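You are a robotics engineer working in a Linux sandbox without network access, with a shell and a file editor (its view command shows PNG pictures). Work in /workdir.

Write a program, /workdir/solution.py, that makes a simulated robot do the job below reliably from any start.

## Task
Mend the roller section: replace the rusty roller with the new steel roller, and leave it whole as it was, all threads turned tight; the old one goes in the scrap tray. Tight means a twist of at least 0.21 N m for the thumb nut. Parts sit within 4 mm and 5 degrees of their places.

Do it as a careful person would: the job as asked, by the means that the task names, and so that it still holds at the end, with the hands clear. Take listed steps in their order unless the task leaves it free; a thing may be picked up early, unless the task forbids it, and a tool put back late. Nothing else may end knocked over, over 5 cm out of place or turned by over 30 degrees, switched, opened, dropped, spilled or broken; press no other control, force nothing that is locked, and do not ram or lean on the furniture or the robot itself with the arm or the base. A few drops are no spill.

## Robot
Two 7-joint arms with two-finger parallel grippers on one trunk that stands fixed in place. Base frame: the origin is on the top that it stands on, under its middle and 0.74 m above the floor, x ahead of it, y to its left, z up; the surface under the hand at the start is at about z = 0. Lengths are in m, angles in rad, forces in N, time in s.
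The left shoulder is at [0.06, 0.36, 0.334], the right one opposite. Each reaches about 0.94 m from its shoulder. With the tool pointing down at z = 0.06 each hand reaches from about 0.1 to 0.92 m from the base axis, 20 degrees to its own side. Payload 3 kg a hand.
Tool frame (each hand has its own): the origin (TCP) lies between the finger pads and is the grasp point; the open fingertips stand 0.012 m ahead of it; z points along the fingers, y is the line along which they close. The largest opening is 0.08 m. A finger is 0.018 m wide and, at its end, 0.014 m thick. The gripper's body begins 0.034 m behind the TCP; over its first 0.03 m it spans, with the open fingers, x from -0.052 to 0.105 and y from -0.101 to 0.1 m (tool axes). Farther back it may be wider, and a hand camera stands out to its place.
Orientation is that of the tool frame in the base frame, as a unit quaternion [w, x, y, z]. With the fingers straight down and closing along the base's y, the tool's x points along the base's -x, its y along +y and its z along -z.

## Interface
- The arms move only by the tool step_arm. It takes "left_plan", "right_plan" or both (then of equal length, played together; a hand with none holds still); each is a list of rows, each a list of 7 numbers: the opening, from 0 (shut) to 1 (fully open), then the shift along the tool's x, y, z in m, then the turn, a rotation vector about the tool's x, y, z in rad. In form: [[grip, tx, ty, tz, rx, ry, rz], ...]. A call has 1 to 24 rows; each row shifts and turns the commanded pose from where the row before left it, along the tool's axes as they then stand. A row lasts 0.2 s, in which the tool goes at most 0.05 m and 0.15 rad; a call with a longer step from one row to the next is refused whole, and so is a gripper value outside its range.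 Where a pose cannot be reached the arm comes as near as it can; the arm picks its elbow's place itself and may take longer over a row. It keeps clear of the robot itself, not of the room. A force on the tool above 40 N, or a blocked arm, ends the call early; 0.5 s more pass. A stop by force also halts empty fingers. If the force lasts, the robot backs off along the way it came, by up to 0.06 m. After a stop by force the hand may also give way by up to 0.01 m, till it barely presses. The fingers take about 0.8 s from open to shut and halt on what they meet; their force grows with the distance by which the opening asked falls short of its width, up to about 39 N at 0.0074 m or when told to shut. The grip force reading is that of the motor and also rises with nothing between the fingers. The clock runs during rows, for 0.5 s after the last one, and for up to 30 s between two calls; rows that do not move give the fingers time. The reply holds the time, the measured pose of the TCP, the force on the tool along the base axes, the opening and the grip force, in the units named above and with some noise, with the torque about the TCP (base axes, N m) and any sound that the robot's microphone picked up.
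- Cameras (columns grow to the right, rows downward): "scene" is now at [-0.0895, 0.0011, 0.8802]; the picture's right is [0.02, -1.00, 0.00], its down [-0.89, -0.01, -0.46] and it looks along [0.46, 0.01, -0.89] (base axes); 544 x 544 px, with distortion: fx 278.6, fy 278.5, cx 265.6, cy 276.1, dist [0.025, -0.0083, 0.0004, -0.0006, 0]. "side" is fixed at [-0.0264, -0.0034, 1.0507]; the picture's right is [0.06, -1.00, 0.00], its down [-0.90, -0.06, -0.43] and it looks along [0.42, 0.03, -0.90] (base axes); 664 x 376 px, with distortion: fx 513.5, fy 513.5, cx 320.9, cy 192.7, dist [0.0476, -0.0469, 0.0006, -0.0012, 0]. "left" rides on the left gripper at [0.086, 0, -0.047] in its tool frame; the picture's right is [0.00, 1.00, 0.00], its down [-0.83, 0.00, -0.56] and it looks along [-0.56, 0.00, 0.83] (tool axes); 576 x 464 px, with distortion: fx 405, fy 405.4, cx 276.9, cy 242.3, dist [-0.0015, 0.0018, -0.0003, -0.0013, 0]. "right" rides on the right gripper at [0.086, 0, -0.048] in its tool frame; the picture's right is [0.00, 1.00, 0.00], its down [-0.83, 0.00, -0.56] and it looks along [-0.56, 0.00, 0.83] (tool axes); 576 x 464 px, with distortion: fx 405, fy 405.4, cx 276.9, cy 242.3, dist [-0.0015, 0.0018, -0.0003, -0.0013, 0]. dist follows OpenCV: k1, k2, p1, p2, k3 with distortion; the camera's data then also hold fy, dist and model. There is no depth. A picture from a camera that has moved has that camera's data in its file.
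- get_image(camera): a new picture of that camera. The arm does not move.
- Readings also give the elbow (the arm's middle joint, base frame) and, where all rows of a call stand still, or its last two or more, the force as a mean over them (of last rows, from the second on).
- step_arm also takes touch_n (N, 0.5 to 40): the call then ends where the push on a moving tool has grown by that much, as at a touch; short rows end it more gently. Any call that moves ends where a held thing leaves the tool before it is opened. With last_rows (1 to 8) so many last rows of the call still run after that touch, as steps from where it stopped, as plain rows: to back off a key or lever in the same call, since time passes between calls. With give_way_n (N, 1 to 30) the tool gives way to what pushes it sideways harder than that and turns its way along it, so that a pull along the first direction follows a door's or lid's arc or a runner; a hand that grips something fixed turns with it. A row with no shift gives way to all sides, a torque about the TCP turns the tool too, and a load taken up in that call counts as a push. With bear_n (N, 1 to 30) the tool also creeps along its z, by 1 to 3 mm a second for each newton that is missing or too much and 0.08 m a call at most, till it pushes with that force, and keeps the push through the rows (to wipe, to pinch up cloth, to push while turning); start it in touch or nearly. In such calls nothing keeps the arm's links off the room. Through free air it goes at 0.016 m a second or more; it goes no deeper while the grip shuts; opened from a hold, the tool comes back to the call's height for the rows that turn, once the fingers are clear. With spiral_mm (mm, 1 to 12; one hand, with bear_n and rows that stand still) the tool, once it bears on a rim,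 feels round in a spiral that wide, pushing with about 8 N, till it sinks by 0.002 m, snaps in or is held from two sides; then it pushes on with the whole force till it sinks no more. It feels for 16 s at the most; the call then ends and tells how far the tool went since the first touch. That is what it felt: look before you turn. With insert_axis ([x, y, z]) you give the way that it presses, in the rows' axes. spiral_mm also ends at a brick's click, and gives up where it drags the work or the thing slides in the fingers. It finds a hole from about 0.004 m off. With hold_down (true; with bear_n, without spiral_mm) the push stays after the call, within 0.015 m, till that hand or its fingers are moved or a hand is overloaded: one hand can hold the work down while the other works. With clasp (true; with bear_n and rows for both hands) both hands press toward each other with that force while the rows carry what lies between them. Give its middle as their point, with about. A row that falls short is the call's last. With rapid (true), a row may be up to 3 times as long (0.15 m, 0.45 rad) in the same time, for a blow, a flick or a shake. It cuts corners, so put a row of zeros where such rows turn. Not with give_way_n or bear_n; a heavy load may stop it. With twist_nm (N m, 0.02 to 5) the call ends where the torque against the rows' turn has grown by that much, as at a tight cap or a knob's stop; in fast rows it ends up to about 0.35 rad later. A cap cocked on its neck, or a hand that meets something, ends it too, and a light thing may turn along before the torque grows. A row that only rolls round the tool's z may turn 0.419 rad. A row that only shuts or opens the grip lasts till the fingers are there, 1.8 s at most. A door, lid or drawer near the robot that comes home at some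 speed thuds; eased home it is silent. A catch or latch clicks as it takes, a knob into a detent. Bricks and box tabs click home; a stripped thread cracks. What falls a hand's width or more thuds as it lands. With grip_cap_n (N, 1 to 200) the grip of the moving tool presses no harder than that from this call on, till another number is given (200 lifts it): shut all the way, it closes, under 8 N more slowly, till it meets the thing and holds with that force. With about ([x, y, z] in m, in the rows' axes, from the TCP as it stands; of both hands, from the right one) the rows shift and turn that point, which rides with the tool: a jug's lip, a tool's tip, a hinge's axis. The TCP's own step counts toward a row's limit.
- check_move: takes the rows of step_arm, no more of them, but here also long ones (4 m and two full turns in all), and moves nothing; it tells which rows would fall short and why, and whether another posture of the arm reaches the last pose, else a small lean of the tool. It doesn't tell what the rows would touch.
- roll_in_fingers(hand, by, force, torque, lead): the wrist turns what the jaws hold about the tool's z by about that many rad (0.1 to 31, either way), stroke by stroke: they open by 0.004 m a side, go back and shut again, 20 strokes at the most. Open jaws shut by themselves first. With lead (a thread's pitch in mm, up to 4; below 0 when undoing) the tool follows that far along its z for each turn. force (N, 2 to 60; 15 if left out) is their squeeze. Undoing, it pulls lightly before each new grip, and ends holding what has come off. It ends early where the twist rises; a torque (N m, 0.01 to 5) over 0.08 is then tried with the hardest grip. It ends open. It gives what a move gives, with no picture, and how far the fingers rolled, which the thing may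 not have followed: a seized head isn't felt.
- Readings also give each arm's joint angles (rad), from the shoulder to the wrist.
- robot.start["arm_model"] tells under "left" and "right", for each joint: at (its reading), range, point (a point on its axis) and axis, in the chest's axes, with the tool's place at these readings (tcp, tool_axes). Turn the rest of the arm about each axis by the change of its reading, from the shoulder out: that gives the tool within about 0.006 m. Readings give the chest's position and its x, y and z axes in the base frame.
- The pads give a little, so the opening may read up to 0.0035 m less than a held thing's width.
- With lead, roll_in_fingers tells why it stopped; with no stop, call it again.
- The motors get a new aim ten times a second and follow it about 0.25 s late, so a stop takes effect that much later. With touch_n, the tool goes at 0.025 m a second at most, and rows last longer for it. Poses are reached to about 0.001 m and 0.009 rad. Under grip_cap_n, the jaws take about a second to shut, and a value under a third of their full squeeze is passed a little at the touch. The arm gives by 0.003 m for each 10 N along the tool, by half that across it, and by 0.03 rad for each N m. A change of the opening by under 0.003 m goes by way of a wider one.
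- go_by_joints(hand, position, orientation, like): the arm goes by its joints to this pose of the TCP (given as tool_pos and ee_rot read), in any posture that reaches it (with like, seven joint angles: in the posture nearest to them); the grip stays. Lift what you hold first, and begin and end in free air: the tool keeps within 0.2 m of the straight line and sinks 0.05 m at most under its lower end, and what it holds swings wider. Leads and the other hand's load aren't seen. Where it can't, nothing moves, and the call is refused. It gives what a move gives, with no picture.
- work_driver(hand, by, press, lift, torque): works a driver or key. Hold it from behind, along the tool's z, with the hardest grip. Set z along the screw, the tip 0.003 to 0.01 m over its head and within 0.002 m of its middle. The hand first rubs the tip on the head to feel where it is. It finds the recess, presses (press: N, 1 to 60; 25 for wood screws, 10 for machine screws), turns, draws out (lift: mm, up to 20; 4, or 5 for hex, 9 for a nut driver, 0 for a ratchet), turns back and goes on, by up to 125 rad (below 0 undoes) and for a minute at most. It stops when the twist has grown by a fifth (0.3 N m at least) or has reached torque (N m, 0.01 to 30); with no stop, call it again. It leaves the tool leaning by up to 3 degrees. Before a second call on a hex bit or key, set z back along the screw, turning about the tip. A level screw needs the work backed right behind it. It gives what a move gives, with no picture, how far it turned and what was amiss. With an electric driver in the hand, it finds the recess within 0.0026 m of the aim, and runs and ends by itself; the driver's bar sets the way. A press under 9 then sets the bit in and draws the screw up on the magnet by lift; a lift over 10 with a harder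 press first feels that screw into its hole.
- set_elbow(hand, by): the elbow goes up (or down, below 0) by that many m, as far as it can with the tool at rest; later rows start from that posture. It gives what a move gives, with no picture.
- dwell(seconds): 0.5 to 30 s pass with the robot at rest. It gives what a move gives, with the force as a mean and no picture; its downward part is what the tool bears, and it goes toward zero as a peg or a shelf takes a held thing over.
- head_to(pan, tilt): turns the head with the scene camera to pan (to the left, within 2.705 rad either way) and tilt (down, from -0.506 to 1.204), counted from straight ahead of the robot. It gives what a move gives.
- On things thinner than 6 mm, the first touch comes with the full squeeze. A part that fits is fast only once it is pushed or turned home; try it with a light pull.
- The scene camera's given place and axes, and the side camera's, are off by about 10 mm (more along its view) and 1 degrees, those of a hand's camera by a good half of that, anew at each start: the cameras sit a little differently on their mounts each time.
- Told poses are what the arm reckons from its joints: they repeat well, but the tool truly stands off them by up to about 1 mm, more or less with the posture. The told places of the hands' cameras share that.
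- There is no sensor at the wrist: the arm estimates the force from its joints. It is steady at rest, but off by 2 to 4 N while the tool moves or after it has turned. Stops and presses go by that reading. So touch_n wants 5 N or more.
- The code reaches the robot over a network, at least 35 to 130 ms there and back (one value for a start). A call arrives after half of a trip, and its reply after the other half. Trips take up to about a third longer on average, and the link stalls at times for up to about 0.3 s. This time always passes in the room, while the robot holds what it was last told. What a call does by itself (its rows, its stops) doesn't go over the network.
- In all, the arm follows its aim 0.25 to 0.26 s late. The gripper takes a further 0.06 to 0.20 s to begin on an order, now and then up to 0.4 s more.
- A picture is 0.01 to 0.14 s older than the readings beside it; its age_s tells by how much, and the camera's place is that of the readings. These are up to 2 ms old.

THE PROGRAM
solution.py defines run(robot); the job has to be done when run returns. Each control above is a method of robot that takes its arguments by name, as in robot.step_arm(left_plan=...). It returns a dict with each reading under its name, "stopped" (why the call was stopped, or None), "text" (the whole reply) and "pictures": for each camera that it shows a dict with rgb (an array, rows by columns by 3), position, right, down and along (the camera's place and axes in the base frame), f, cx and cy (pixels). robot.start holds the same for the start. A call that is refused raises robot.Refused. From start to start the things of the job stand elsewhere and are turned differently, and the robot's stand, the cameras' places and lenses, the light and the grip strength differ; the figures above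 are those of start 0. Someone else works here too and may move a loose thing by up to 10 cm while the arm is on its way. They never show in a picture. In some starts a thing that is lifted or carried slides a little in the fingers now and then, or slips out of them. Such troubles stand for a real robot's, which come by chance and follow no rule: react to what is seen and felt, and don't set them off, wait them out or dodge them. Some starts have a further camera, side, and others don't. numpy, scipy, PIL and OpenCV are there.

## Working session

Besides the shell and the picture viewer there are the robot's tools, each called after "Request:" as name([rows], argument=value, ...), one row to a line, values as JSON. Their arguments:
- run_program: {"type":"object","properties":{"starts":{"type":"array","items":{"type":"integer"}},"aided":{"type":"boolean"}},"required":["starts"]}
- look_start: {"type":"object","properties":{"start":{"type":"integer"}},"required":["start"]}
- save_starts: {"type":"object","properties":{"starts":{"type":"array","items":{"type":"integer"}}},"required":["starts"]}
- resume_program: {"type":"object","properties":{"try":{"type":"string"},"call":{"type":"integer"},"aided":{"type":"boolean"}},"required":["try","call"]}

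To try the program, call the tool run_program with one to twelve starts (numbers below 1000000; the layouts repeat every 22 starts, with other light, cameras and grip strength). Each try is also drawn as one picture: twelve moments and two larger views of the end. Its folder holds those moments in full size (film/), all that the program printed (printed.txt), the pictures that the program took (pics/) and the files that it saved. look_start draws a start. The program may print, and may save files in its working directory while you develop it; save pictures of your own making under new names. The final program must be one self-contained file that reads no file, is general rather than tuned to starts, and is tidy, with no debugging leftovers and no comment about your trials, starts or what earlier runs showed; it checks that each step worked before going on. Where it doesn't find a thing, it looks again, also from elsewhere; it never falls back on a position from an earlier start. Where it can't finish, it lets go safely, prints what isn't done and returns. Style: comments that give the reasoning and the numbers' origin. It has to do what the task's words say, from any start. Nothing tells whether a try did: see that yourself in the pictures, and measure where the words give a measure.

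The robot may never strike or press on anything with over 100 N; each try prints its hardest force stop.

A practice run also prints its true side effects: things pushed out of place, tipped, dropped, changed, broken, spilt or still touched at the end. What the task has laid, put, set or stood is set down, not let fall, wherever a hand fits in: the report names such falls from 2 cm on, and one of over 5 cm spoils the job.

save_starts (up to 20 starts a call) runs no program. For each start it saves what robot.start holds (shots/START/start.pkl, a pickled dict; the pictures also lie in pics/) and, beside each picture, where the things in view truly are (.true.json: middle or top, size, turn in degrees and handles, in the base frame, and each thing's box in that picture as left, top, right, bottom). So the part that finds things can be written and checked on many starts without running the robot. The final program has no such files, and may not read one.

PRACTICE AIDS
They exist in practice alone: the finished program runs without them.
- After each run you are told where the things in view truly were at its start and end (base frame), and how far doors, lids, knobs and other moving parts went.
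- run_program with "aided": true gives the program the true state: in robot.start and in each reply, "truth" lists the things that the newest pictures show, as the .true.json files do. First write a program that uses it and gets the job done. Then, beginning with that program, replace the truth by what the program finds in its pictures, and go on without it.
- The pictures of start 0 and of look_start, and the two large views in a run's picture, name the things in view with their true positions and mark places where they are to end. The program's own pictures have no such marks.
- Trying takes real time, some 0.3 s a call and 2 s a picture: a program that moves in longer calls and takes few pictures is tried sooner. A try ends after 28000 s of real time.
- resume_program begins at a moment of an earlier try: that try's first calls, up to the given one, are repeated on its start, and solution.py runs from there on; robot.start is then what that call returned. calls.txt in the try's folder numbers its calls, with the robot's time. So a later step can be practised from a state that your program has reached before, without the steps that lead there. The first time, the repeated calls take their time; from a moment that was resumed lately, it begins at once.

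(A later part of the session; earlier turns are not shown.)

```bash
cd /workdir/src; cat f_job.py
```

```text
LOW = 0.065  # the hand's body still passes 2 cm over the studs, and a load has under 5 cm to fall
CARRY = 0.115  # the hand's height with a load: a roller then passes 12 mm over the studs
ALOFT = TALL + 0.04  # from here on the fingertips pass over everything
MARGIN = 0.04
# Points round the underside of the gripper's body and of its camera, in the hand's axes.
HAND = np.array([[x, y, 0.031] for x, y in ((-0.1, -0.02), (-0.1, 0.02), (-0.03, -0.1), (-0.03, 0.1), (-0.05, 0),
                                            (0.03, -0.1), (0.03, 0.1), (0.04, -0.04), (0.04, 0.04))])
DETOURS = [np.zeros(3)] + [r * heading(a) for r in (0.06, 0.12, 0.2) for a in np.arange(8) * np.pi / 4]
GOOD = 0.65
LEAD = PITCH / (2 * np.pi)
STROKE = 2.4
TRIES = 6


class Job:
    def __init__(self, robot):
        self.robot = robot
        self.arms = [Arm(robot, side) for side in ('left', 'right')]
        self.arm = self.held = self.in_hand = None
        self.frame = Thing('frame', whole_frame_parts(), [RAIL[0], 2 * RAIL_V + RAIL[1], 2 * STUD_TOP])
        self.tray = Thing('scrap tray', tray_parts(), TRAY)
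        self.old, self.new = make_roller('rusty roller', 'red light'), make_roller('new roller', 'light red')
        self.nuts, self.keepers = [make_nut(stud) for stud in STUDS], [make_keeper(stud) for stud in STUDS]
        self.things = [self.frame, self.tray, self.old, self.new, *self.nuts, *self.keepers]
        self.idle = []  # the slots of the rollers that stay
        self.low_clutter = self.tall_clutter = None  # the places of what else is on the bench

    # ---- Getting about

    def known(self, *but):
        return [thing for thing in self.things if thing.pose is not None and thing not in (self.held, *but)]

    def room(self, places):
        """How far, sideways, each place is from anything that reaches up to it."""
        # The rim of the low clutter is mostly shadow.
        gaps = [(self.low_clutter.query(places[..., :2])[0] + 0.015, 0.02), (self.tall_clutter.query(places[..., :2])[0], ALOFT + 0.02)]
        gaps += [(thing.gap_to(places), thing.top()) for thing in self.known()]
        return np.min([np.where(places[..., 2] < top, gap, 1) for gap, top in gaps], axis=0)

    def hand_room(self, poses):
        body = HAND
        if self.held:
            underside = point(self.in_hand, self.held.spine()) - (self.held.size[2] / 2 + 0.008) * UP
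            body = np.vstack([HAND, underside])
        return self.room(np.array([point(pose, body) for pose in poses])).min(axis=1)

    def room_along(self, way):
        return self.hand_room(np.linspace(way[:-1], way[1:], 9).reshape(-1, 6)).min()

    def risk(self, poses):
        """For each pose of the hand: how far it or its load comes within the margin, or out of easy reach."""
        return np.maximum(MARGIN - self.hand_room(poses), 0) + [0.2 * self.arm.strain(pose) for pose in poses]

    def gate(self, pose):
        """A nut that slips over the frame may fall in under the rollers, so it comes and goes by the rail's outside."""
        if self.held not in self.nuts or self.frame.gap_to(pose[:3]) > 0:
            return pose
        u, v, _ = point(inverse(self.frame.pose), pose[:3])
        return np.r_[point(self.frame.pose, [u, np.sign(v) * (RAIL_V + 0.065), pose[2]]), pose[3:]]

    def ways(self, goal):
        """Up, across and down again, the shortest safe way first. A load stays low, in case it slips."""
        first, last, ways = self.gate(self.arm.pose), self.gate(goal), []
        usual = np.clip(max(first[2], last[2]), CARRY, ALOFT)
        for z in (LOW, usual) if self.held else (usual, ALOFT):
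            start, end = at_height(first, z), at_height(last, z)
            for shift in DETOURS:
                via = moved((start + end) / 2, shift)
                poses = np.vstack([np.linspace(start, via, 7), np.linspace(via, end, 7)])
                risk = self.risk(poses) + 0.03 * (self.held in self.nuts) * (self.frame.gap_to(poses[:, :3]) < 0.02)
                if z > LOW or self.room_along([start, via, end]) > 0.02:
                    cost = 40 * risk.mean() + apart(start, via) + apart(via, end) + 2 * z
                    ways.append((cost, [first, start, via, end, last, goal]))
        return [way for _, way in sorted(ways, key=first_of)]

    def travel(self, plans):
        """Takes the hand to the first pose of one of the plans, and returns that plan's index.

        A plan lists poses that the arm must be able to pass. Earlier plans are preferred, unless they are riskier.
        """
        arm = self.arm
        plans = [[arm.wound(pose) for pose in plan] for plan in plans]
        for k in np.argsort([0.001 * k + self.risk(plan).max() for k, plan in enumerate(plans)]):
            for way in self.ways(plans[k][0])[:7:3]:
                if not arm.reaches(way + plans[k][1:]):
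                    continue
                if self.room_along(way) > 0.005:
                    arm.go(*way, step=0.025 if self.held else 0.04)
                elif any(arm.feel(pose, 10, step=0.005) for pose in way):
                    raise Trouble('the hand met something on its way')
                return k
        raise OutOfReach(f'the {arm.side} arm does not reach there')

    def arms_for(self, *places):
        """Both arms, first the one that reaches these places more easily."""
        return sorted(self.arms, key=lambda arm: max(map(arm.strain, places)) + 0.01 * (arm is not self.arm))

    def use(self, arm, toward=BENCH):
        """One arm works at a time, and the other stands back. An arm with a load stays."""
        if arm is not self.arm and not self.held:
            if self.arm:
                self.arm.stow()
                self.arm = None
            if arm:
                arm.unstow(toward)
                self.arm = arm

    # ---- Finding things

    def look(self, at):
        view = self.arm.look()
        if self.held:
            view.hidden_by.append((self.held.parts, compose(view.hand, self.in_hand)))
        view.hidden_by += [(thing.parts, thing.pose) for thing in self.known(at, self.tray)]
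        return view

    def overview(self):
        self.use(None)
        self.robot.head_to(pan=0, tilt=1.1)
        shoulders = [Part(rings(arm.shoulder, 2, [(-0.05, 0.09), (0.03, 0.1)])) for arm in self.arms]
        return View(self.robot.get_image(camera='scene')['pictures']['scene'], np.zeros(6), [(shoulders, np.zeros(6))])

    def look_down(self, thing, pose, z):
        """A picture with the pose in its middle, from that height, or from aloft if there is no room."""
        # Seen from its side, both ends of a roller are in the picture.
        first = self.arm.bearing(pose) if thing.round else self.arm.facing(pose, np.pi / 2 * (thing in (self.old, self.new)))
        plans = []
        for height in sorted({max(z, CARRY), ALOFT}):
            # The camera sits 0.086 m behind and 0.047 m over the hand's point, and looks ahead by 6 in 10.
            ahead = 0.6 * (height - pose[2] + 0.047) - 0.086
            plans += [[level(pose[:3] * FLAT - ahead * heading(yaw) + height * UP, yaw)] for yaw in first + ALL_ROUND]
        self.travel(plans)
        return self.look(thing)

    def mistaken(self, thing, pose):
        """True if the thing would be sunk in the bench there, or if another of its shape lies there."""
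        others = [other.pose for other in self.known(thing) if (other.size == thing.size).all()]
        if thing in (self.old, self.new):
            others += [point(self.frame.pose, [u, 0, 0]) for u in self.idle]
        return pose[2] < self.on_bench(thing, pose)[2] - 0.005 or any(apart(pose, other) < 0.02 for other in others)

    def matches(self, view, thing, middle, half, cell, count):
        """Poses about middle where the picture looks like the thing: (score, pose), best first."""
        yaws = [0] if thing.round else np.arange(0, np.pi, 4 * cell / thing.size[0])
        found = search(view, thing.parts, middle, half, yaws, cell, count + 40)
        return [(score, pose) for score, pose in found if not self.mistaken(thing, pose)][:count]

    def measure(self, view, thing, guess):
        """How well the thing's outline fits near the guess, and its pose there."""
        tilt = 0.002 if thing in (self.frame, self.tray) else 0.03
        share, pose = refine(view, thing.parts, guess, thing.slack([0.01, 0.01, tilt / 3], tilt, 0.03))
        # The leaflet's print has edges enough to fit much of any outline.
        return (0.0 if self.mistaken(thing, pose) else share - 0.25 * (self.tall_clutter.query(pose[:2])[0] < 0.005)), pose

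    def best_fit(self, view, thing, middle, half, cell):
        fits = [self.measure(view, thing, guess) for _, guess in self.matches(view, thing, middle, half, cell, 5)]
        return max(fits, key=first_of, default=(0.0, None))

    def on_bench(self, thing, place):
        return place[:3] * FLAT + (thing is not self.frame) * thing.size[2] / 2 * UP

    def head_matches(self, view, thing):
        found = self.matches(view, thing, self.on_bench(thing, BENCH), 0.6, 0.003 if thing.size[1] < 0.1 else 0.004, 150)
        if thing is self.new:
            # Steel shows little from afar, so it must also be grey and have bare bench round it.
            odd = not_bench(view)
            odd = cKDTree(odd[~view.covered(odd), :2])
            ring = rings(np.zeros(3), 2, [(0, 1)]) * [0.17, 0.08, 0]
            found = [(score * (odd.query(point(pose, ring)[:, :2])[0] > 0.006).mean(), pose) for score, pose in found
                     if colour(view, point(pose, thing.spine(0.7)))[1] < 0.3 and self.frame.gap_to(pose[:3]) > 0.02]
        # Chance edges score up to about 0.27.
        return [pose for score, pose in sorted(found, key=first_of, reverse=True) if score > 0.28]

    def leads(self, thing):
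        """Poses worth a close look. The search widens from where the thing was to the whole bench."""
        def places():
            yield thing.pose
            yield from self.head_matches(self.overview(), thing)[:3]
            yield from (level([x, y, 0], 0) for y in (0.45, 0.2, -0.05, -0.3, -0.5) for x in (0.22, 0.46))

        yield thing.pose
        seen = []
        for place in places():
            if all(apart(place, other) > 0.06 for other in seen):
                seen.append(place)
                self.use(self.arms_for(place)[0], place)
                with contextlib.suppress(OutOfReach):
                    view = self.look_down(thing, place, ALOFT)
                    # A thing that slipped may lie on the bench or on top of the rollers.
                    found = [self.best_fit(view, thing, self.on_bench(thing, place) + lift * UP, 0.2, 0.003)
                             for lift in (0, AXLE_Z + ROLLER_RADIUS)]
                    yield from (pose for share, pose in sorted(found, key=first_of, reverse=True) if share > 0.55)

    def find(self, thing, arm=None):
        for lead in self.leads(thing):
            self.use(arm or self.arms_for(lead)[0], lead)
            for _ in range(2):
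                try:
                    view = self.look_down(thing, lead, lead[2] + 0.06 + 0.4 * thing.size[0])
                except OutOfReach:
                    break
                share, pose = self.measure(view, thing, lead)
                if share < 0.8:
                    share, pose = max((share, pose), self.best_fit(view, thing, lead[:3], 0.12, 0.002), key=first_of)
                if share > GOOD and apart(pose, lead) < 0.04:
                    return self.place(thing, pose)
                if share < 0.5:
                    break
                lead = pose
        raise Trouble(f'the {thing.name} was not found')

    def place(self, thing, pose):
        """Notes where the thing is. What lies in the frame or the tray has moved with it."""
        if thing in (self.frame, self.tray) and thing.pose is not None:
            pose = np.r_[pose[:5], thing.pose[5] + wrap(pose[5] - thing.pose[5], np.pi)]
            for other in self.known(self.frame, self.tray):
                if thing.gap_to(other.pose[:3]) == 0:
                    other.pose = compose(pose, compose(inverse(thing.pose), other.pose))
        thing.pose = pose

    def calibrate(self, arm):
        """Finds where the hand's camera truly sits, from pictures of the whole frame taken from all sides."""
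        self.use(arm, self.frame.pose)
        frame = self.frame.pose
        frame[5] = wrap(frame[5], np.pi)
        views, far_side = [], -arm.sign * RAIL_V
        for u, v, z, yaw in ((-0.02, 0, ALOFT, 0), (0, 0.8, 0.19, -1.57), (0, 0.8, 0.17, -3.14), (0, 0.5, 0.2, 0.7),
                             (0, 1, 0.13, 0), (0, 1, CARRY, 0)):
            self.travel([[compose(frame, level([u, v * far_side, z], arm.sign * yaw + other))] for other in (0, 0.5, -0.5)])
            views.append(arm.look())
            if len(views) == 1:
                frame = self.matches(views[0], self.frame, frame[:3], 0.14, 0.003, 1)[0][1]
                frame[5] = wrap(frame[5], np.pi)
            # The slack is what the robot's data give for its cameras, and for a level bench at z = 0.
            frame, mount, share = fit(views, self.frame.parts, frame * [1, 1, 0, 0, 0, 1], [0.01, 0.01, 0.001, 0.002, 0.002, 0.03],
                                      np.zeros(6), [0.006] * 3 + [0.012] * 3)
            self.frame.pose = frame
        if share < GOOD:
            raise Trouble('the pictures of the frame do not agree')
        arm.mount = mount
        for view in views:
            view.set_mount(mount)
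        return views

    def map_clutter(self, view):
        """What the head camera sees within 4 cm of a found thing is that thing, its shadow or its cradle.

        Anything else may be as tall as the leaflet.
        """
        places = not_bench(view)
        low = np.min([thing.gap_to(places + (view.eye - places) * z / view.eye[2])
                      for thing in self.known() for z in (0, thing.top())], axis=0) < 0.04
        low |= view.covered(places)
        self.low_clutter, self.tall_clutter = cKDTree(places[low, :2]), cKDTree(places[~low, :2])

    def survey(self):
        """Finds the things, the free bench, the cameras' true places and the rusty roller's slot."""
        view = self.overview()
        for thing in (self.frame, self.tray, self.new):
            thing.pose = next(iter(self.head_matches(view, thing)), level(self.on_bench(thing, BENCH), 0))
        self.map_clutter(view)
        for arm in self.arms_for(self.frame.pose):
            views = self.calibrate(arm)
        # Rust has a saturation of about 0.5, steel under 0.25.
        spines = [point(self.frame.pose, [[u, v, AXLE_Z + 0.01] for v in np.linspace(-0.08, 0.08, 17)]) for u in SLOTS]
        tints = np.nanmedian([[colour(view, spine)[1] for spine in spines] for view in views], axis=0)
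        if not tints.max() > np.median(tints) + 0.15:
            raise Trouble('no roller looks rusty')
        slot = SLOTS[np.argmax(tints)]
        self.idle = [u for u in SLOTS if u != slot]
< truncated lines 273-286 >
... for stud in STUDS)

    def gripping(self, thing):
        # The pads give, so the gap reads up to 3.5 mm under the width.
        return -0.004 < self.arm.gap - thing.size[1] < 0.002

    def check_grip(self, thing):
        if not self.gripping(thing):
            raise Trouble(f'the {thing.name} is not in the fingers')

    def grasp(self, thing, holds, goals=()):
        """Closes the hand on the thing, at a place along it from which the arm can take it to one of the goals."""
        arm = self.arm
        yaws = arm.bearing(thing.pose) + ALL_ROUND if thing.round else arm.facing(thing.pose) + np.array([0, np.pi])
        choices = list(itertools.product(holds, yaws))

        def grip(hold, yaw):
            along = hold * heading(yaw - thing.pose[5])
            return level(point(thing.pose, along) + thing.above * UP, yaw)

        def plan(hold, yaw):
            hand = grip(hold, yaw)
            ends = sorted((compose(goal, level([hold, 0, thing.above], 0)) for goal in goals),
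                          key=lambda end: arm.strain(end) + 0.005 * abs(wrap(end[5] - arm.easy_yaw(end))))[:1]
            return [moved(hand, 0.035 * UP), hand] + [at_height(pose, CARRY) for end in ends for pose in (hand, end)] + ends

        arm.opening = thing.size[1] + 0.014
        hold, yaw = choices[self.travel([plan(*choice) for choice in choices])]
        # A last look: the thing may have been moved while the arm was on its way.
        share, pose = self.measure(self.look(thing), thing, thing.pose)
        if share < GOOD or apart(pose, thing.pose) > 0.01:
            raise Trouble(f'the {thing.name} is no longer where it was')
        thing.pose = pose
        goal = grip(hold, yaw if thing.round else yaw + wrap(pose[5] - yaw, np.pi))
        arm.settle(moved(goal, 0.025 * UP))
        if arm.feel(goal, 9):
            raise Trouble(f'the hand met something on its way to the {thing.name}')
        arm.settle(goal)
        arm.jaws(0)
        self.check_grip(thing)
        self.in_hand = np.array([-hold, 0, -thing.above, 0, pose[4] * np.cos(pose[5] - yaw), 0])

    def fetch(self, thing, goals=()):
        """Ends with the thing in the hand and lifted clear."""
        if self.held is thing:
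            return
        for arm in self.arms_for(thing.pose, *goals):
            self.find(thing, arm)
            with contextlib.suppress(OutOfReach):
                self.grasp(thing, [0] if self.on_stud(thing) else thing.holds, goals)
                break
            if thing is self.new:
                with contextlib.suppress(OutOfReach):
                    self.draw_out(thing)
                    self.find(thing, arm)
                    self.grasp(thing, thing.holds, goals)
                    break
        else:
            raise Trouble(f'neither arm reaches the {thing.name}')
        if self.on_stud(thing):
            self.unscrew(thing)
        # 15 N is four times a roller's weight.
        if arm.feel(moved(arm.pose, 0.02 * UP), 15, step=0.005):
            raise Trouble(f'the {thing.name} is stuck')
        self.held = thing
        arm.go(at_height(arm.pose, CARRY), step=0.01)
        self.check_grip(thing)

    def draw_out(self, roller):
        """Where the hand reaches only an end of the roller, it slides the roller that way and lets go."""
        self.grasp(roller, [-0.065, -0.08, -0.09])
        shift = (0.04 - self.in_hand[0]) * heading(self.arm.pose[5])
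        self.arm.go(moved(self.arm.pose, shift + 0.001 * UP), step=0.004)
        roller.pose = moved(roller.pose, shift)
        self.let_go(roller)

    def check_hold(self):
        """Measures how the thing sits in the fingers, for it may have slid. False if that does not show."""
        thing, view = self.held, self.arm.look()
        view = view.within(view.hand)
        slack = thing.slack([0.005, 0.0005, 0.002], 0.03, 0.003) * [1, 1, 1, 0.1, 1, 1]
        best = 0.0, self.in_hand
        for shift in (0, 0.005, -0.005, 0.012, -0.012):
            share, pose = refine(view, thing.parts, moved(self.in_hand, [shift, 0, 0]), slack)
            # Of two fits that are about as good, the one with the smaller slide is the likelier.
            best = max(best, (share - 8 * abs(pose[0] - self.in_hand[0]), pose), key=first_of)
            if share > 0.85:
                break
        if best[0] > 0.6:
            self.in_hand = best[1]
        return best[0] > 0.6

    def hand_for(self, pose):
        return compose(pose, inverse(self.in_hand))

    def arrive(self, holder, seats):
        """Brings the load to one of these poses in the frame or the tray, but not yet down. Returns the hand's goal.

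        Just short of it, one picture tells how the load sits and another whether the holder has been moved.
        """
        back, inward = self.held.peek

        def plan(seat):
            hand = self.hand_for(compose(holder.pose, seat))
            aside = inward / RAIL_V * (holder.pose[:3] - hand[:3]) - back * heading(hand[5])
            return [at_height(moved(hand, aside), CARRY + 0.01), at_height(hand, CARRY), hand]

        for found_anew in (False, True):
            seat = seats[self.travel([plan(seat) for seat in seats])]
            self.check_grip(self.held)
            if not self.check_hold():
                raise Trouble(f'the {self.held.name} sits badly in the fingers')
            share, pose = self.measure(self.look(holder), holder, holder.pose)
            if share > GOOD:
                self.place(holder, pose)
            if share > GOOD or found_anew:
                break
            self.find(holder)
        self.arm.go(plan(seat)[1])
        return plan(seat)[2]

    def let_go(self, thing):
        self.held = None
        self.arm.jaws(thing.size[1] + 0.014)
        self.arm.go(moved(self.arm.pose, 0.03 * UP), step=0.01)

    def set_down(self, hand):
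        """Lowers the load till it stands, with the hand at about that pose, and lets go."""
        thing, arm = self.held, self.arm
        arm.feel(moved(hand, 0.012 * UP), 9, step=0.005)
        if arm.pose[2] > hand[2] + 0.016:
            raise Trouble(f'something is in the way of the {thing.name}')
        if not arm.feel(moved(hand, -0.012 * UP), 6, step=0.002) and arm.pose[2] > hand[2] + 0.003:
            raise Trouble(f'the {thing.name} did not touch down')
        thing.pose = compose(arm.pose, self.in_hand)
        self.let_go(thing)

    def free_spots(self, thing):
        """Poses on the bench near the hand, with room for the thing and for the hand."""
        arm = self.arm
        x, y = np.mgrid[0.1:0.7:0.015, -0.7:0.7:0.015].reshape(2, -1)
        places = np.c_[x, y, 0 * x + thing.size[2] / 2]
        span = np.hypot(x - arm.shoulder[0], y - arm.shoulder[1])
        places = places[(span > NEAREST - 0.05) & (span < FARTHEST) & (self.room(places) > 0.025)]
        here = self.gate(arm.pose)[:3]
        across = (self.frame.gap_to(np.linspace(here, places, 20)) == 0).mean(axis=0)
        distance = np.linalg.norm((places - here) * FLAT, axis=1) + across * (4 if thing.round else 0.5)
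        spots = []
        for yaw in arm.pose[5] + np.arange(-8, 8) * np.pi / 8:
            spot = level(np.zeros(3), yaw)
            room = self.room(places[:, None] + point(spot, thing.spine())).min(axis=1)
            hand_room = self.room(places[:, None] + point(self.hand_for(spot), HAND)).min(axis=1)
            cost = (distance + 0.02 * abs(yaw - arm.pose[5])
                    + 15 * (np.maximum(0.055 - room, 0) + np.maximum(MARGIN - hand_room, 0)))
            spots += [(cost[k], level(places[k], yaw)) for k in np.argsort(cost)[:7:6]]
        return [spot for _, spot in sorted(spots, key=first_of)][:12]

    def park(self):
        hands = [self.hand_for(spot) for spot in self.free_spots(self.held)]
        self.set_down(hands[self.travel([[at_height(hand, CARRY), hand] for hand in hands])])

    def seat(self, thing):
        """Lowers the held thing onto its place in the frame, and keeps hold of it."""
        arm = self.arm
        # A nut is set on with the wrist wound back, ready for a long first stroke.
        best = arm.easy_yaw(self.frame.pose) + 1.5 if thing.round else arm.bearing(self.frame.pose)
        hand = self.arrive(self.frame, sorted(thing.seats(), key=lambda seat: abs(wrap(self.frame.pose[5] + seat[5] - best))))
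        # So far over its place, a keeper or a nut meets the stud's end, and a roller's body would meet a rail.
        rim = RAIL[2] + ROLLER_RADIUS - AXLE_Z if thing is self.new else STUD_TOP + thing.size[2] / 2 - thing.seat[2]
        arm.settle(moved(hand, (rim + 0.003) * UP))
        if not arm.feel(moved(hand, -0.012 * UP), 6, step=0.002):
            raise Trouble(f'the {thing.name} did not touch down')
        # What stops on the pins' tips or in the slots' mouths, 11 mm up, slides home when it is let go.
        highest = hand[2] + min(rim - 0.003, 0.014)
        if arm.pose[2] > highest:
            arm.play([[0] * 7] * 4, bear_n=8, spiral_mm=4)
        if arm.pose[2] > highest:
            raise Trouble(f'the {thing.name} does not go in')
        self.check_grip(thing)
        thing.pose = compose(arm.pose, self.in_hand)

    def confirm(self, thing):
        """Looks whether the thing sits in its place.

        The task allows 4 mm, and a picture is good to 1 mm. A nut that is a turn short of its seat is not tight.
        """
        self.find(thing, self.arm)
        off = compose(inverse(compose(self.frame.pose, thing.seat)), thing.pose)
        if np.hypot(*off[:2]) > 0.003 or off[2] + abs(off[4]) * thing.size[0] / 4 > (PITCH if thing.round else 0.003):
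            raise Trouble(f'the {thing.name} does not sit in its place')

    # ---- The threads

    def regrip(self, axis, z, yaw):
        self.arm.spin(0.042, yaw)
        self.arm.go(level(axis * FLAT + z * UP, yaw))

    def unscrew(self, nut):
        """Turns the gripped nut, stroke by stroke, till it comes off in the fingers."""
        arm, axis = self.arm, nut.pose[:3]
        easy, first, turned = arm.easy_yaw(axis), nut.pose[2] + nut.above, 0
        for _ in range(13):
            start = arm.pose[5]
            arm.spin(0, easy + STROKE, LEAD * (easy + STROKE - start))
            self.check_grip(nut)
            turned += arm.pose[5] - start
            # A nut that is off rests on the thread's end.
            z = min(first + LEAD * turned, STUD_TOP + 0.002 + nut.above)
            if turned > THREAD + 2 and not arm.feel(moved(arm.pose, 0.008 * UP), 7, step=0.002):
                return
            self.regrip(axis, z, easy - STROKE)
        raise Trouble('the nut does not come off')

    def screw_on(self, nut):
        """Turns the held nut, which rests on the thread's end, till it is tight."""
        arm, turned = self.arm, 1.5
        # The first stroke, about the nut's own axis, starts the thread before the fingers let go.
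        arm.go(*(self.hand_for(nut.pose - [0, 0, 0.0003 + LEAD * angle, 0, 0, angle]) for angle in np.linspace(0, turned, 12)))
        self.held, nut.pose = None, compose(self.frame.pose, nut.seat)
        tight = False
        for _ in range(10):
            to_go = max(THREAD - turned, 0)
            self.regrip(nut.pose[:3], nut.pose[2] + nut.above + LEAD * to_go, arm.pose[5])
            rolled, stopped = arm.tighten(min(to_go + 3, 31))
            # The twist is only an estimate, so a stop must come near the thread's end, and is tried once more.
            if tight:
                return
            turned += rolled
            tight = stopped and turned > THREAD - 2.5
        raise Trouble('the nut does not get tight')

    # ---- The job

    def take_off(self, thing):
        self.fetch(thing)
        if thing in self.keepers:
            self.check_hold()
        self.park()
        self.find(thing, self.arm)
        if thing.pose[2] > thing.size[2]:
            raise Trouble(f'the {thing.name} does not lie on the bench')

    def scrap(self, roller):
        # The tray's floor is 4 mm thick, and it is 25 mm longer than the roller at each end.
        spots = [level([along, 0, 0.004], yaw) for along in (0, -0.015, 0.015) for yaw in (0, np.pi)]
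        self.fetch(roller, [compose(self.tray.pose, spot) for spot in spots])
        self.set_down(self.arrive(self.tray, spots))
        self.find(roller, self.arm)
        if self.tray.gap_to(point(roller.pose, roller.spine())).max() > 0 or roller.pose[2] > 0.03:
            raise Trouble('the rusty roller does not lie in the tray')

    def put_on(self, thing):
        self.fetch(thing, [compose(self.frame.pose, seat) for seat in thing.seats()])
        self.seat(thing)
        if thing in self.nuts:
            self.screw_on(thing)
        self.let_go(thing)
        self.confirm(thing)

    def recover(self, unload):
        """After trouble: notes a lost load and lifts the hand clear. A load set down gets a fresh grip next time."""
        arm = self.arm
        if arm is None:
            return
        if self.held and not self.gripping(self.held):
            self.held.pose = level(self.on_bench(self.held, compose(arm.pose, self.in_hand)), arm.pose[5])
            self.held = None
        if not self.held:
            arm.jaws(min(arm.gap + 0.012, 0.054))
        arm.go(at_height(arm.pose, max(arm.pose[2], CARRY)), step=0.01)
        if self.held and unload:
            self.park()

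    def attempt(self, step, *things):
        for count in range(TRIES + 1):
            try:
                if count:
                    self.recover(unload=count % 2 == 0)
                if count < TRIES:
                    step(*things)
                    return True
            except (Trouble, self.robot.Refused) as trouble:
                print(f'Trouble: {trouble}.')
        return False

    def nearer_first(self, things):
        """First the thing that the working arm serves, which saves a change of arms."""
        return sorted(things, key=lambda thing: self.arms_for(point(self.frame.pose, thing.seat[:3]))[0] is not self.arm)

    def steps(self):
        for step, things in ((self.take_off, self.nuts), (self.take_off, self.keepers), (self.scrap, [self.old]),
                             (self.put_on, [self.new]), (self.put_on, self.keepers), (self.put_on, self.nuts)):
            yield from ((step, thing) for thing in self.nearer_first(things))

    def work(self):
        for arm in self.arms:
            arm.stow()
        if not self.attempt(self.survey):
            print('Not done: the whole job. Nothing has been taken apart.')
        else:
            steps = self.steps()
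            for step, thing in steps:
                if not self.attempt(step, thing):
                    print('Not done:', ', '.join(f'{step.__name__.replace("_", " ")} the {thing.name}'
                                                 for step, thing in [(step, thing), *steps]))
        self.use(None)


def run(robot):
    Job(robot).work()
```

```bash
cd /workdir/src; sed -n 270,290p f_job.py; cat a_geom.py b_model.py e_things.py
```

```text
            raise Trouble('no roller looks rusty')
        slot = SLOTS[np.argmax(tints)]
        self.idle = [u for u in SLOTS if u != slot]
        # Nothing is taken apart before the new roller and the tray are known to be there.
        for thing in sorted((self.tray, self.new), key=lambda thing: self.arms_for(thing.pose)[0] is not self.arm):
            self.find(thing)
        self.map_clutter(view)
        self.old.seat = self.new.seat = level([slot, 0, AXLE_Z], np.pi / 2)
        for thing in (self.old, *self.keepers, *self.nuts):
            thing.pose = compose(self.frame.pose, thing.seat)
        self.frame.parts = bare_frame_parts(self.idle)

    # ---- Taking and setting down

    def on_stud(self, thing):
        return thing in self.nuts and thing.pose[2] > NUT_Z - 0.005 and any(
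            apart(thing.pose, point(self.frame.pose, stud)) < 0.01 for stud in STUDS)

    def gripping(self, thing):
        # The pads give, so the gap reads up to 3.5 mm under the width.
        return -0.004 < self.arm.gap - thing.size[1] < 0.002
import contextlib
import copy
import itertools

import cv2
import numpy as np
from scipy.spatial import ConvexHull, cKDTree
from scipy.spatial.transform import Rotation

UP = np.array([0.0, 0.0, 1.0])
FLAT = np.array([1.0, 1.0, 0.0])
ALL_ROUND = np.array([0, 1, -1, 2, -2, 3, -3, 4]) * np.pi / 4


def first_of(pair):
    return pair[0]


def turn(vector):
    return Rotation.from_rotvec(vector).as_matrix()


def about_z(angle):
    return turn(UP * angle)


def wrap(angle, period=2 * np.pi):
    return (angle + period / 2) % period - period / 2


def heading(yaw):
    return np.array([np.cos(yaw), np.sin(yaw), 0.0])


def rotation(pose):
    """A pose is [x, y, z, roll, pitch, yaw]; a long thing lies along its own x."""
    return Rotation.from_euler('xyz', pose[3:]).as_matrix()


def pose_of(place, axes):
    return np.r_[place, Rotation.from_matrix(axes).as_euler('xyz')]


def point(pose, local):
    return pose[:3] + np.asarray(local, float) @ rotation(pose).T


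def compose(outer, inner):
    return pose_of(point(outer, inner[:3]), rotation(outer) @ rotation(inner))


def inverse(pose):
    return pose_of(-pose[:3] @ rotation(pose), rotation(pose).T)


def level(place, yaw):
    return np.r_[place, 0.0, 0.0, yaw]


def moved(pose, shift):
    return np.r_[pose[:3] + shift, pose[3:]]


def at_height(pose, z):
    return moved(pose, (z - pose[2]) * UP)


def apart(a, b):
    return np.hypot(a[0] - b[0], a[1] - b[1])


# The parts' sizes in m, from fitting these outlines to close pictures of them.
KEEPER = np.array([0.300, 0.0219, 0.014])
PIN_U, PIN_HOLE, STUD_HOLE = 0.136, 0.00345, 0.0047
NUT_RADIUS, NUT_HEIGHT, WHEEL, BORE = 0.0147, 0.015, 0.010, 0.00435
ROLLER_RADIUS, BODY, CAP_RADIUS, CAP_END, STUB_RADIUS, STUB_END = 0.020, 0.099, 0.019, 0.101, 0.005, 0.118
TRAY = np.array([0.290, 0.120, 0.040])
RAIL = np.array([0.300, 0.022, 0.050])
RAIL_V, AXLE_Z, KEEPER_Z, NUT_Z, STUD_TOP = 0.114, 0.045, 0.057, 0.072, 0.078
PITCH, THREAD = 0.00125, 6.1 * 2 * np.pi  # a nut's travel for each turn, and its turn from loose to tight
SLOTS = (-0.1125, -0.0375, 0.0375, 0.1125)
STUDS = np.array([[0, -RAIL_V, 0], [0, RAIL_V, 0]])
BENCH = np.array([0.35, 0.0, 0.0])  # the middle of the bench that both arms reach


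class Part:
    """A convex piece of a thing. Its outline is looked for in the named colour channels, from afar in the first.

    sign is +1 where the inside is higher in them, -1 where lower, 0 if either.
    A part with no channel only hides others; one that is not solid hides nothing.
    """

    def __init__(self, corners, channels='', sign=0, solid=True):
        self.corners, self.channels, self.sign = corners, channels.split(), sign
        self.planes = np.unique(ConvexHull(corners).equations.round(7), axis=0) if solid else None

    def rim(self, view, pose):
        """Points along its outline, clockwise in the picture."""
        corners = point(pose, self.corners)
        pixels, ahead = view.project(corners)
        if ahead.sum() < 3:
            return corners[:0]
        hull = cv2.convexHull(pixels[ahead].astype(np.float32), clockwise=False, returnPoints=False)[:, 0]
        return corners[ahead][np.r_[hull, hull[0]]]


class Sleeve(Part):
    """One border of the half of a roller's body that faces the camera.

    Borders 0 and 2 are the long edges; 1 and 3 are the arcs where the body meets the dark end caps.
    """

    def __init__(self, middle, axis, border, channels):
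        body = rings(middle, axis, [(-BODY, ROLLER_RADIUS), (BODY, ROLLER_RADIUS)])
        super().__init__(body, channels, border % 2, solid=border == 0)
        self.middle, self.axis, self.border = middle, axis, border

    def rim(self, view, pose):
        _, y, z = np.roll(point(inverse(pose), view.eye) - self.middle, -self.axis)
        spread = np.arccos(min(ROLLER_RADIUS / np.hypot(y, z), 1))
        sense, run = (1 if self.border < 2 else -1), np.linspace(-1, 1, 17)
        along, across, radius = (BODY + 0.001, 0.9 * run, CAP_RADIUS) if self.border % 2 else (BODY * run, -1, ROLLER_RADIUS)
        angle = np.arctan2(z, y) + sense * spread * across + 0 * run
        local = np.c_[sense * along + 0 * run, radius * np.cos(angle), radius * np.sin(angle)]
        places = point(pose, np.roll(local, self.axis, axis=1) + self.middle)
        return places[view.project(places)[1]]


def box(middle, size):
    # Corners every 15 mm or so, for a long box may reach behind a hand camera.
    along = np.linspace(-0.5, 0.5, 2 + int(size[0] / 0.015))
    return np.array(list(itertools.product(along, (-0.5, 0.5), (-0.5, 0.5)))) * size + middle


def rings(middle, axis, profile):
    """Corners of a round piece; profile lists (place along the axis, radius)."""
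    angle = np.linspace(0, 2 * np.pi, 40, endpoint=False)
    ring = np.c_[np.zeros(40), np.cos(angle), np.sin(angle)]
    return np.roll(np.vstack([ring * r + [s, 0, 0] for s, r in profile]), axis, axis=1) + middle


def disc(middle, at, radius, channels, sign):
    return Part(rings(middle, 2, [(at, radius)]), channels, sign, solid=False)


def keeper_parts(middle=np.zeros(3)):
    holes = ((-PIN_U, PIN_HOLE), (0, STUD_HOLE), (PIN_U, PIN_HOLE))
    return [Part(box(middle, KEEPER), 'yellow', 1)] + [
        disc(middle + [u, 0, 0], face * KEEPER[2] / 2, radius, 'yellow', -1)
        for u, radius in holes for face in (-1, 1)]


def nut_parts(middle=np.zeros(3)):
    """The knurled wheel and its bore. The collar under the wheel does not show from above."""
    r, top = NUT_RADIUS, NUT_HEIGHT / 2
    low = top - WHEEL
    wheel = Part(rings(middle, 2, [(low, r - 0.0005), (low + 0.0007, r), (top - 0.0009, r), (top, r - 0.0005)]), 'yellow')
    # The bore begins 0.8 mm down, under a countersink, and must not be hidden by the wheel.
    wheel.planes = Part(rings(middle, 2, [(low, r), (top - 0.0008, r)])).planes
    return [wheel, disc(middle, top - 0.0008, BORE, 'light', -1)]


def roller_parts(middle=np.zeros(3), axis=0, channels='light red'):
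    stub = np.array([(CAP_END, STUB_RADIUS), (STUB_END - 0.001, STUB_RADIUS), (STUB_END, STUB_RADIUS - 0.001)])
    return ([Sleeve(middle, axis, border, channels) for border in range(4)]
            + [Part(rings(middle, axis, stub * [end, 1]), 'light red') for end in (1, -1)])


def tray_parts():
    corner = rings(np.zeros(3), 2, [(-TRAY[2] / 2, 0.014), (TRAY[2] / 2, 0.014)])
    return [Part(corner + np.sign(corner) * (TRAY / 2 - 0.014) * FLAT, 'red', 1)]


def bare_frame_parts(slots):
    """The frame with its keepers off, and with rollers in these slots."""
    parts = [part for u in slots for part in roller_parts(np.array([u, 0, AXLE_Z]), 1)]
    for stud in STUDS:
        # A stud's foot mirrors the dark rail, and a rail's inner edges lie in shadow: both are left out.
        shaft = Part(rings(stud, 2, [(0.064, 0.004), (STUD_TOP - 0.001, 0.004), (STUD_TOP, 0.003)]), 'light yellow')
        shadow = Part(box(stud * (1 - RAIL[1] / 2 / RAIL_V) + RAIL[2] / 2 * UP, [RAIL[0], 0.003, RAIL[2] + 0.003]))
        parts += [shaft, disc(stud, STUD_TOP, 0.003, 'light', 0), Part(box(stud + RAIL[2] / 2 * UP, RAIL), 'light red'), shadow]
    return parts


def whole_frame_parts():
    """The frame as it is found. Its yellow and brass parts have the sharpest outlines."""
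    parts = [Part(rings([u, 0, AXLE_Z], 1, [(-0.1025, 0.0205), (0.1025, 0.0205)])) for u in SLOTS]
    for stud in STUDS:
        parts += keeper_parts(stud + KEEPER_Z * UP) + nut_parts(stud + NUT_Z * UP)
        parts.append(disc(stud, STUD_TOP, 0.003, 'light', 1))
    return parts

class Thing:
    """Something on the bench, and where it was last seen."""

    def __init__(self, name, parts, size, seat=None, holds=(), above=0.0, peek=(0, 0)):
        self.name, self.parts, self.size = name, parts, np.array(size)
        self.seat = seat  # its pose in the frame's axes, once the section is whole
        self.holds, self.above = holds, above  # the hand's places along it, best first, and over its middle
        self.peek = peek  # how far back and inward of its goal the camera sees past it, when it is held
        self.pose = None
        self.round = size[0] == size[1]

    def gap_to(self, places):
        """How far these places lie outside its plan."""
        local = abs((places - self.pose[:3]) @ about_z(self.pose[5]))
        return np.linalg.norm(np.maximum(local - self.size / 2, 0) * FLAT, axis=-1)

    def top(self):
        return self.pose[2] + self.size[2] / 2

    def spine(self, share=1.0):
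        """Points along its length, in its own axes."""
        return np.linspace(-0.5, 0.5, 9)[:, None] * self.size * [share, 0, 0]

    def seats(self):
        """Its poses in the frame that look alike."""
        return [compose(self.seat, level(np.zeros(3), angle)) for angle in (ALL_ROUND if self.round else (0, np.pi))]

    def slack(self, shift, tilt, yaw):
        """For fit: a nut's yaw and a roller's roll do not show."""
        return np.r_[np.ones(3) * shift, 0 if self.size[1] == self.size[2] else tilt, tilt, 0 if self.round else yaw]


def make_nut(stud):
    # 5 mm past the middle the camera sees the bore. The fingertips, 12 mm under the hand's point,
    # cover the wheel and stay 4 mm over the keeper and the rollers.
    return Thing('thumb nut', nut_parts(), [2 * NUT_RADIUS, 2 * NUT_RADIUS, NUT_HEIGHT],
                 level(stud + NUT_Z * UP, 0), [0.005], 0.009)


def make_keeper(stud):
    # 7 mm past the middle the camera sees the stud's hole, and the fingers still fit between two rollers.
    return Thing('keeper', keeper_parts(), KEEPER, level(stud + KEEPER_Z * UP, 0), [0.007], 0.008, (0, 0.04))


def make_roller(name, channels):
    # 35 mm or more short of the middle, the camera sees the near end. Held over 60 mm short, a roller droops.
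    return Thing(name, roller_parts(channels=channels), [2 * STUB_END, 2 * ROLLER_RADIUS, 2 * ROLLER_RADIUS],
                 None, [-0.035, -0.05], 0.005, (0.045, 0))
```

```bash
cd /workdir/src; cat d_arm.py; cat ../dbg.py; cat ../lg.sh ../mk.sh
```

```text
class Trouble(Exception):
    """A step did not work. Looking again and repeating it may cure that."""


class OutOfReach(Trouble):
    """The arm cannot get there, and has not moved."""


# A hand's pose has its z up and its x the way the camera looks: the tool frame turned over.
OVER = np.diag([-1.0, 1.0, -1.0])
FULL_OPENING = 0.08
# Joint readings, alike for both arms. Folded, the hand swings round high over the bench.
# Stowed, the arm leans away backwards, out of the head camera's view and the other arm's way.
FOLDED = np.array([-1.2, -0.35, 0.0, 2.15, 0.0, 1.34, -0.785])
STOWED = np.array([-2.75, 0.35, 0.0, 1.55, 0.0, 1.24, -0.785])
TALL = 0.28  # the leaflet, the tallest thing on the bench, stands 0.27 m high
HIGH = 0.40
TIGHT = 0.32  # N m: half as much again as is asked for, since the arm only estimates its twist
NEAREST, FARTHEST = 0.33, 0.78  # between these distances from its shoulder a hand turns freely


class Arm:
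    def __init__(self, robot, side):
        self.robot, self.side = robot, side
        self.sign = 1 if side == 'left' else -1
        self.model = robot.start['arm_model'][side]
        self.chest = np.array(robot.start['chest position'])
        self.shoulder = self.chest + self.model['point'][1]
        self.read(robot.start)
        self.opening = min(self.gap, FULL_OPENING)
        self.mount = np.zeros(6)
        self.in_camera = compose(inverse(View(robot.start['pictures'][side], self.mount).told), self.pose)

    def read(self, reply):
        w, x, y, z = reply[self.side + '_ee_rot']
        self.pose = pose_of(reply[self.side + '_tool_pos'], Rotation.from_quat([x, y, z, w]).as_matrix() @ OVER)
        self.gap = reply[self.side + '_finger_gap']
        self.joints = np.array(reply[self.side + '_joint angles'])
        # The last joint tells which whole turn the yaw is in.
        rough = self.bearing(self.pose) + self.sign * self.joints[6]
        self.pose[5] = rough + wrap(self.pose[5] - rough)

    def bearing(self, place):
        return np.arctan2(place[1] - self.shoulder[1], place[0] - self.shoulder[0])

    def easy_yaw(self, place):
        """The yaw at which the wrist is in the middle of its range of 2.86 rad either way."""
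        return self.bearing(place) + self.sign * np.mean(self.model['range'][6])

    def wound(self, pose):
        easy = self.easy_yaw(pose)
        return np.r_[pose[:5], easy + wrap(pose[5] - easy)]

    def facing(self, pose, askew=0.0):
        """Of the two yaws along a long thing, or askew to it, the one that has the camera on the shoulder's side."""
        bearing = self.bearing(pose)
        return bearing + wrap(pose[5] + askew - bearing, np.pi)

    def strain(self, place):
        """How far the place lies out of easy reach."""
        span = apart(place, self.shoulder)
        return abs(span - np.clip(span, NEAREST, FARTHEST))

    def rows(self, way, step, rate):
        rows, last = [], self.pose
        for start, goal in zip([self.pose] + way, way):
            change = goal - start
            count = int(max(np.linalg.norm(change[:3]) / step, np.linalg.norm(change[3:]) / rate)) + 1
            for k in range(1, count + 1):
                pose = start + change * k / count
                tool = rotation(last) @ OVER
                twist = Rotation.from_matrix(tool.T @ rotation(pose) @ OVER).as_rotvec()
                rows.append([self.opening / FULL_OPENING, *((pose[:3] - last[:3]) @ tool), *twist])
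                last = pose
        return rows

    def play(self, rows, **stops):
        """Returns why the arm stopped early, or None."""
        for k in range(0, len(rows), 24):
            reply = self.robot.step_arm(**{self.side + '_plan': np.array(rows[k:k + 24], float).tolist()}, **stops)
            self.read(reply)
            if reply['stopped']:
                return reply['stopped']

    def reaches(self, way):
        rows = self.rows([self.wound(pose) for pose in way], 1.0, 2.0)
        try:
            reply = self.robot.check_move(**{self.side + '_plan': np.array(rows, float).tolist()})
        except self.robot.Refused:
            return False
        return 'fall short' not in reply['text']

    def go(self, *way, step=0.04, rate=0.14):
        way = [self.wound(pose) for pose in way]
        stopped = self.play(self.rows(way, step, rate))
        if stopped:
            raise Trouble(f'the {self.side} arm {stopped}')
        if np.linalg.norm(self.pose[:3] - way[-1][:3]) > 0.01:
            raise Trouble(f'the {self.side} arm fell short')

    def settle(self, pose):
        """Friction in the joints leaves the hand up to 1 mm and 0.009 rad off: take that out."""
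        self.go(pose, step=0.02)
        for _ in range(5):
            miss = self.wound(pose) - self.pose
            if abs(miss[:3]).max() < 0.0003 and abs(miss[5]) < 0.0025:
                break
            self.go(pose)

    def feel(self, pose, force, step=0.004):
        """Moves slowly toward the pose. True if the hand met something on the way.

        The force is only estimated from the joints, so a stop counts once it repeats at the same place.
        """
        last = np.full(3, np.inf)
        while stopped := self.play(self.rows([self.wound(pose)], step, 0.1), touch_n=force):
            if 'left the tool' in stopped:
                raise Trouble('the part slipped out of the fingers')
            if np.linalg.norm(self.pose[:3] - last) < 0.0015:
                return True
            last = self.pose[:3]
        return False

    def jaws(self, opening):
        self.opening = opening
        self.play([[opening / FULL_OPENING, 0, 0, 0, 0, 0, 0]] * 2)

    def spin(self, opening, yaw, rise=0.0):
        """Sets the jaws, then turns the hand about its own axis."""
        self.opening, by = opening, yaw - self.pose[5]
        count, grip = int(abs(by) / 0.41) + 1, opening / FULL_OPENING
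        if stopped := self.play([[grip, 0, 0, 0, 0, 0, 0]] + [[grip, 0, 0, -rise / count, 0, 0, -by / count]] * count):
            raise Trouble(f'the {self.side} arm {stopped}')

    def tighten(self, by):
        """Rolls the nut between the fingers on by that angle at most. Returns the angle, and whether it got tight."""
        reply = self.robot.roll_in_fingers(hand=self.side, by=by, force=30, torque=TIGHT, lead=1000 * PITCH)
        self.read(reply)
        self.opening = self.gap
        return reply['fingers rolled'], 'torque asked' in (reply['stopped'] or '')

    def swing(self, joints):
        """Goes to these joint readings, in steps short enough for go_by_joints to accept."""
        start = self.joints
        count = int(abs(joints[0] - start[0]) / 1.25) + 1
        for k in range(1, count + 1):
            posture = start + (joints - start) * k / count
            axes, shift = np.eye(3), np.zeros(3)
            for pivot, axis, angle in zip(self.model['point'], self.model['axis'], posture - self.model['at']):
                joint = turn(np.array(axis) / np.linalg.norm(axis) * angle)
                shift, axes = shift + axes @ (pivot - joint @ pivot), axes @ joint
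            x, y, z, w = Rotation.from_matrix(axes @ np.transpose(self.model['tool_axes'])).as_quat()
            place = axes @ self.model['tcp'] + shift + self.chest
            self.read(self.robot.go_by_joints(hand=self.side, position=place.tolist(),
                                              orientation=[w, x, y, z], like=posture.tolist()))

    def stow(self):
        bearing = self.bearing(self.pose)
        drawn_in = level(self.shoulder * FLAT + 0.45 * heading(bearing) + HIGH * UP, bearing)
        self.play(self.rows([at_height(self.pose, max(self.pose[2], TALL + 0.02)), drawn_in], 0.045, 0.14))
        self.swing(FOLDED)
        self.swing(STOWED)

    def unstow(self, toward):
        self.swing(FOLDED)
        self.swing(np.r_[np.clip(-self.sign * self.bearing(toward), -1.2, 1.2), FOLDED[1:]])

    def look(self):
        """A picture from this hand. Its camera's axes also tell the hand's pose, to one more digit."""
        view = View(self.robot.get_image(camera=self.side)['pictures'][self.side], self.mount)
        view.hand = compose(view.told, self.in_camera)
        fingers = [Part(box([0, side * (self.gap / 2 + 0.016), 0.011], [0.026, 0.03, 0.05])) for side in (-1, 1)]
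        view.hidden_by.append((fingers, view.hand))
        return view


# ================= development shim (not part of the final program) =================
import builtins, pickle, time, traceback, inspect
_LOG=open('log.txt','w',buffering=1)
np.set_printoptions(precision=4,suppress=True,linewidth=200)
_S=dict(call=0,t=0,truth=[],depth=0,shot=None,fits=[],job=None)
class _Abort(BaseException): pass
_LIMIT=dict(troubles=5,t=2400)
def print(*a,**k):
    builtins.print('[%4d %5.0f]'%(_S['call'],_S['t'])+' '*_S['depth'],*a,file=_LOG,**k)
    if str(a[0]).startswith('Trouble'): _S['n']=_S.get('n',0)+1
class _Proxy:
    def __init__(s,r): s._r=r; s.start=r.start; s.Refused=r.Refused
    def __getattr__(s,n):
        f=getattr(s._r,n)
        def g(**k):
            if _S.get('n',0)>=_LIMIT['troubles'] or _S['t']>_LIMIT['t'] or _S['t']-_S.get('t0',0)>600: raise _Abort()
            _S['call']+=1
            try: rep=f(**k)
            except s.Refused as e:
                print('REFUSED',n,str(e)[:200]); raise
            _S['t']=rep.get('t',_S['t'])
            if n=='get_image': _S['truth']=rep.get('truth',[]); _S['shot']=(_S['call'],k['camera'])
            if n=='roll_in_fingers': print('  roll',k['by'].__round__(1),rep['fingers rolled'],rep['strokes'],(rep['stopped'] or '')[:60],'z %.4f'%rep[k['hand']+'_tool_pos'][2])
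            if n=='step_arm':
                side='left' if 'left_plan' in k else 'right'; _S['rep']=(side,rep)
                if rep['stopped']: print('  stop:',rep['stopped'].split(':',1)[-1][:38],'z %.4f'%rep[side+'_tool_pos'][2],'F',rep[side+'_wrist_force'],'grip',rep[side+'_finger_gap'],rep[side+'_finger_force'])
            for l in rep.get('text','').split('\n'):
                if 'sound' in l or 'heard' in l: print('  SOUND',l[:120])
            return rep
        return g
_NAMES={'new roller':'steel roller','keeper':'yellow keeper bar','frame':'roller section frame'}
def _err(name,pose):
    T=[t for t in _S['truth'] if t['name']==_NAMES.get(name,name) and 'centre' in t]
    if not T: return ''
    t=min(T,key=lambda t:np.linalg.norm(np.array(t['centre'])-pose[:3])); c=np.array(t['centre'])*([1,1,0] if name=='frame' else 1)
    dy=0 if name=='thumb nut' else np.degrees(wrap(pose[5]-np.radians(t['yaw']+(90 if name in('frame','keeper') else 0)),np.pi))
    return 'ERR %s %.1f tilt %s'%(((pose[:3]-c)*1000).round(1),dy,t['tilt'])
_fit=fit
def fit(views,parts,pose,slack,mount=None,mount_slack=None,reaches=REACHES):
    tr=[]; out=_fit(views,parts,pose,slack,mount,mount_slack,reaches,tr)
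    per=''
    if tr and len(views)==1:
        w,m=tr[0][4],tr[0][5]; per=' '.join('%d:%d/%d'%(i,(abs(m[w==i])<1.5).sum(),(w==i).sum()) for i in np.unique(w))
    if out[2]>=_S.get('best',0): _S['per']=per; _S['best']=out[2]
    job=_S['job']; names=[i for i,t in enumerate(job.things) if t.parts is parts]
    _S['fits'].append(dict(by=inspect.stack(0)[2].function,shot=_S['shot'],thing=names,guess=np.array(pose),slack=np.array(slack),out=out,truth=_S['truth'],mount=job.arm.mount if job.arm else None,
        gap=job.arm.gap if job.arm else None,poses=[t.pose for t in job.things],held=job.things.index(job.held) if job.held else None,in_hand=job.in_hand,in_camera=job.arm.in_camera if job.arm else None,idle=getattr(job,'idle',())))
    return out
def _wrap(name,after=None,quiet=False):
    f=getattr(Job,name)
    def g(self,*a,**k):
        lab=' '.join(getattr(x,'name',getattr(x,'side','')) for x in a).strip()
        if not quiet: print(name,lab,self.arm.side if self.arm else '-')
        if name in('survey','take_off','scrap','put_on'): _S['t0']=_S['t']
        _S['depth']+=1; _S['best']=0
        try: r=f(self,*a,**k)
        finally: _S['depth']-=1
        if after and not (name=='measure' and inspect.stack(0)[1].function in ('best_fit','<listcomp>')): print(' '+name,lab,after(self,r,*a))
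        return r
    setattr(Job,name,g)
for _n in ('survey','take_off','scrap','put_on','unscrew','screw_on','draw_out','overview','recover','park'): _wrap(_n)
_wrap('best_fit',lambda s,r,v,t,*a:'%.2f %s %s'%(r[0],r[1],_err(t.name,r[1]) if r[0] else ''),True)
_wrap('measure',lambda s,r,v,t,g:'%.2f %s d %s %s | %s'%(r[0],r[1],((r[1]-g)*1000).round(1),_err(t.name,r[1]),_S['per'][:70]),True)
_wrap('calibrate',lambda s,r,a:'share %.2f mount %s frame %s %s'%(_S['fits'][-1]['out'][2],a.mount,s.frame.pose,_err('frame',s.frame.pose)),True)
_wrap('check_hold',lambda s,r:'%s %s %.2f %s %s | %s'%(s.held.name,r,_S['best'],(s.in_hand*1000).round(1),_err(s.held.name,compose(s.arm.pose,s.in_hand)),_S['per']),True)
_wrap('head_matches',lambda s,r,v,t:' ; '.join('%s %s'%(p[[0,1,5]].round(2),_err(t.name,p)) for p in r[:2]),True)
_wrap('grasp',lambda s,r,t,*h:'%s hold %s gap %.4f F %s'%(s.arm.pose,s.in_hand[0],s.arm.gap,_S['rep'][1][s.arm.side+'_finger_force']),True)
_wrap('free_spots',lambda s,r,t:'%s room %.3f'%(r[0][[0,1,5]],s.room(r[0][None,:3])[0]) if r else 'none',True)
_wrap('seat',lambda s,r,t:'off %s'%((compose(inverse(compose(s.frame.pose,t.seat)),t.pose)[:3]*1000).round(1)),True)
_wrap('confirm',lambda s,r,t:'off %s'%((compose(inverse(compose(s.frame.pose,t.seat)),t.pose)[:5]*1000).round(1)),True)
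_go=Arm.feel
def _feel2(self,pose,force,step=0.004):
    if force==10: print('  wary leg',self.side,pose.round(2))
    return _go(self,pose,force,step)
Arm.feel=_feel2
_reaches=Arm.reaches
def _reaches2(self,way):
    r=_reaches(self,way)
    if not r: print('  unreachable',self.side,way[-1].round(3))
    return r
Arm.reaches=_reaches2
_init=Job.__init__
def _init2(self,robot): _S['job']=self; _init(self,robot)
Job.__init__=_init2
_run=run
def run(robot):
    t0=time.process_time()
    try: _run(_Proxy(robot))
    except _Abort: print('Not done: ABORT')
    except Exception: print(traceback.format_exc()); builtins.print('CRASH')
    print('END cpu %.0f'%(time.process_time()-t0))
    pickle.dump(_S['fits'],open('fits.pkl','wb'))
    L=open('log.txt').read().split('\n')
    builtins.print('\n'.join(l[:110] for l in L if 'Trouble' in l or 'Not done' in l or 'END' in l)[-700:])
#!/bin/bash
# lg.sh run start from to [width]
awk -v a=$3 -v b=$4 '{n=substr($0,2,4)+0} n>=a&&n<=b' /workdir/runs/$1_start$2/log.txt | sed -E 's/ +/ /g; s/the force on the tool changed by as m/touch/; s/0\.([0-9]{3})[0-9]/.\1/g' | cut -c1-${5:-170}
#!/bin/bash
cd /workdir; cat src/*.py $@ > solution.py; python3 -m py_compile solution.py && python3 -m pyflakes solution.py 2>/dev/null | grep -v redefinition; wc -l solution.py
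```

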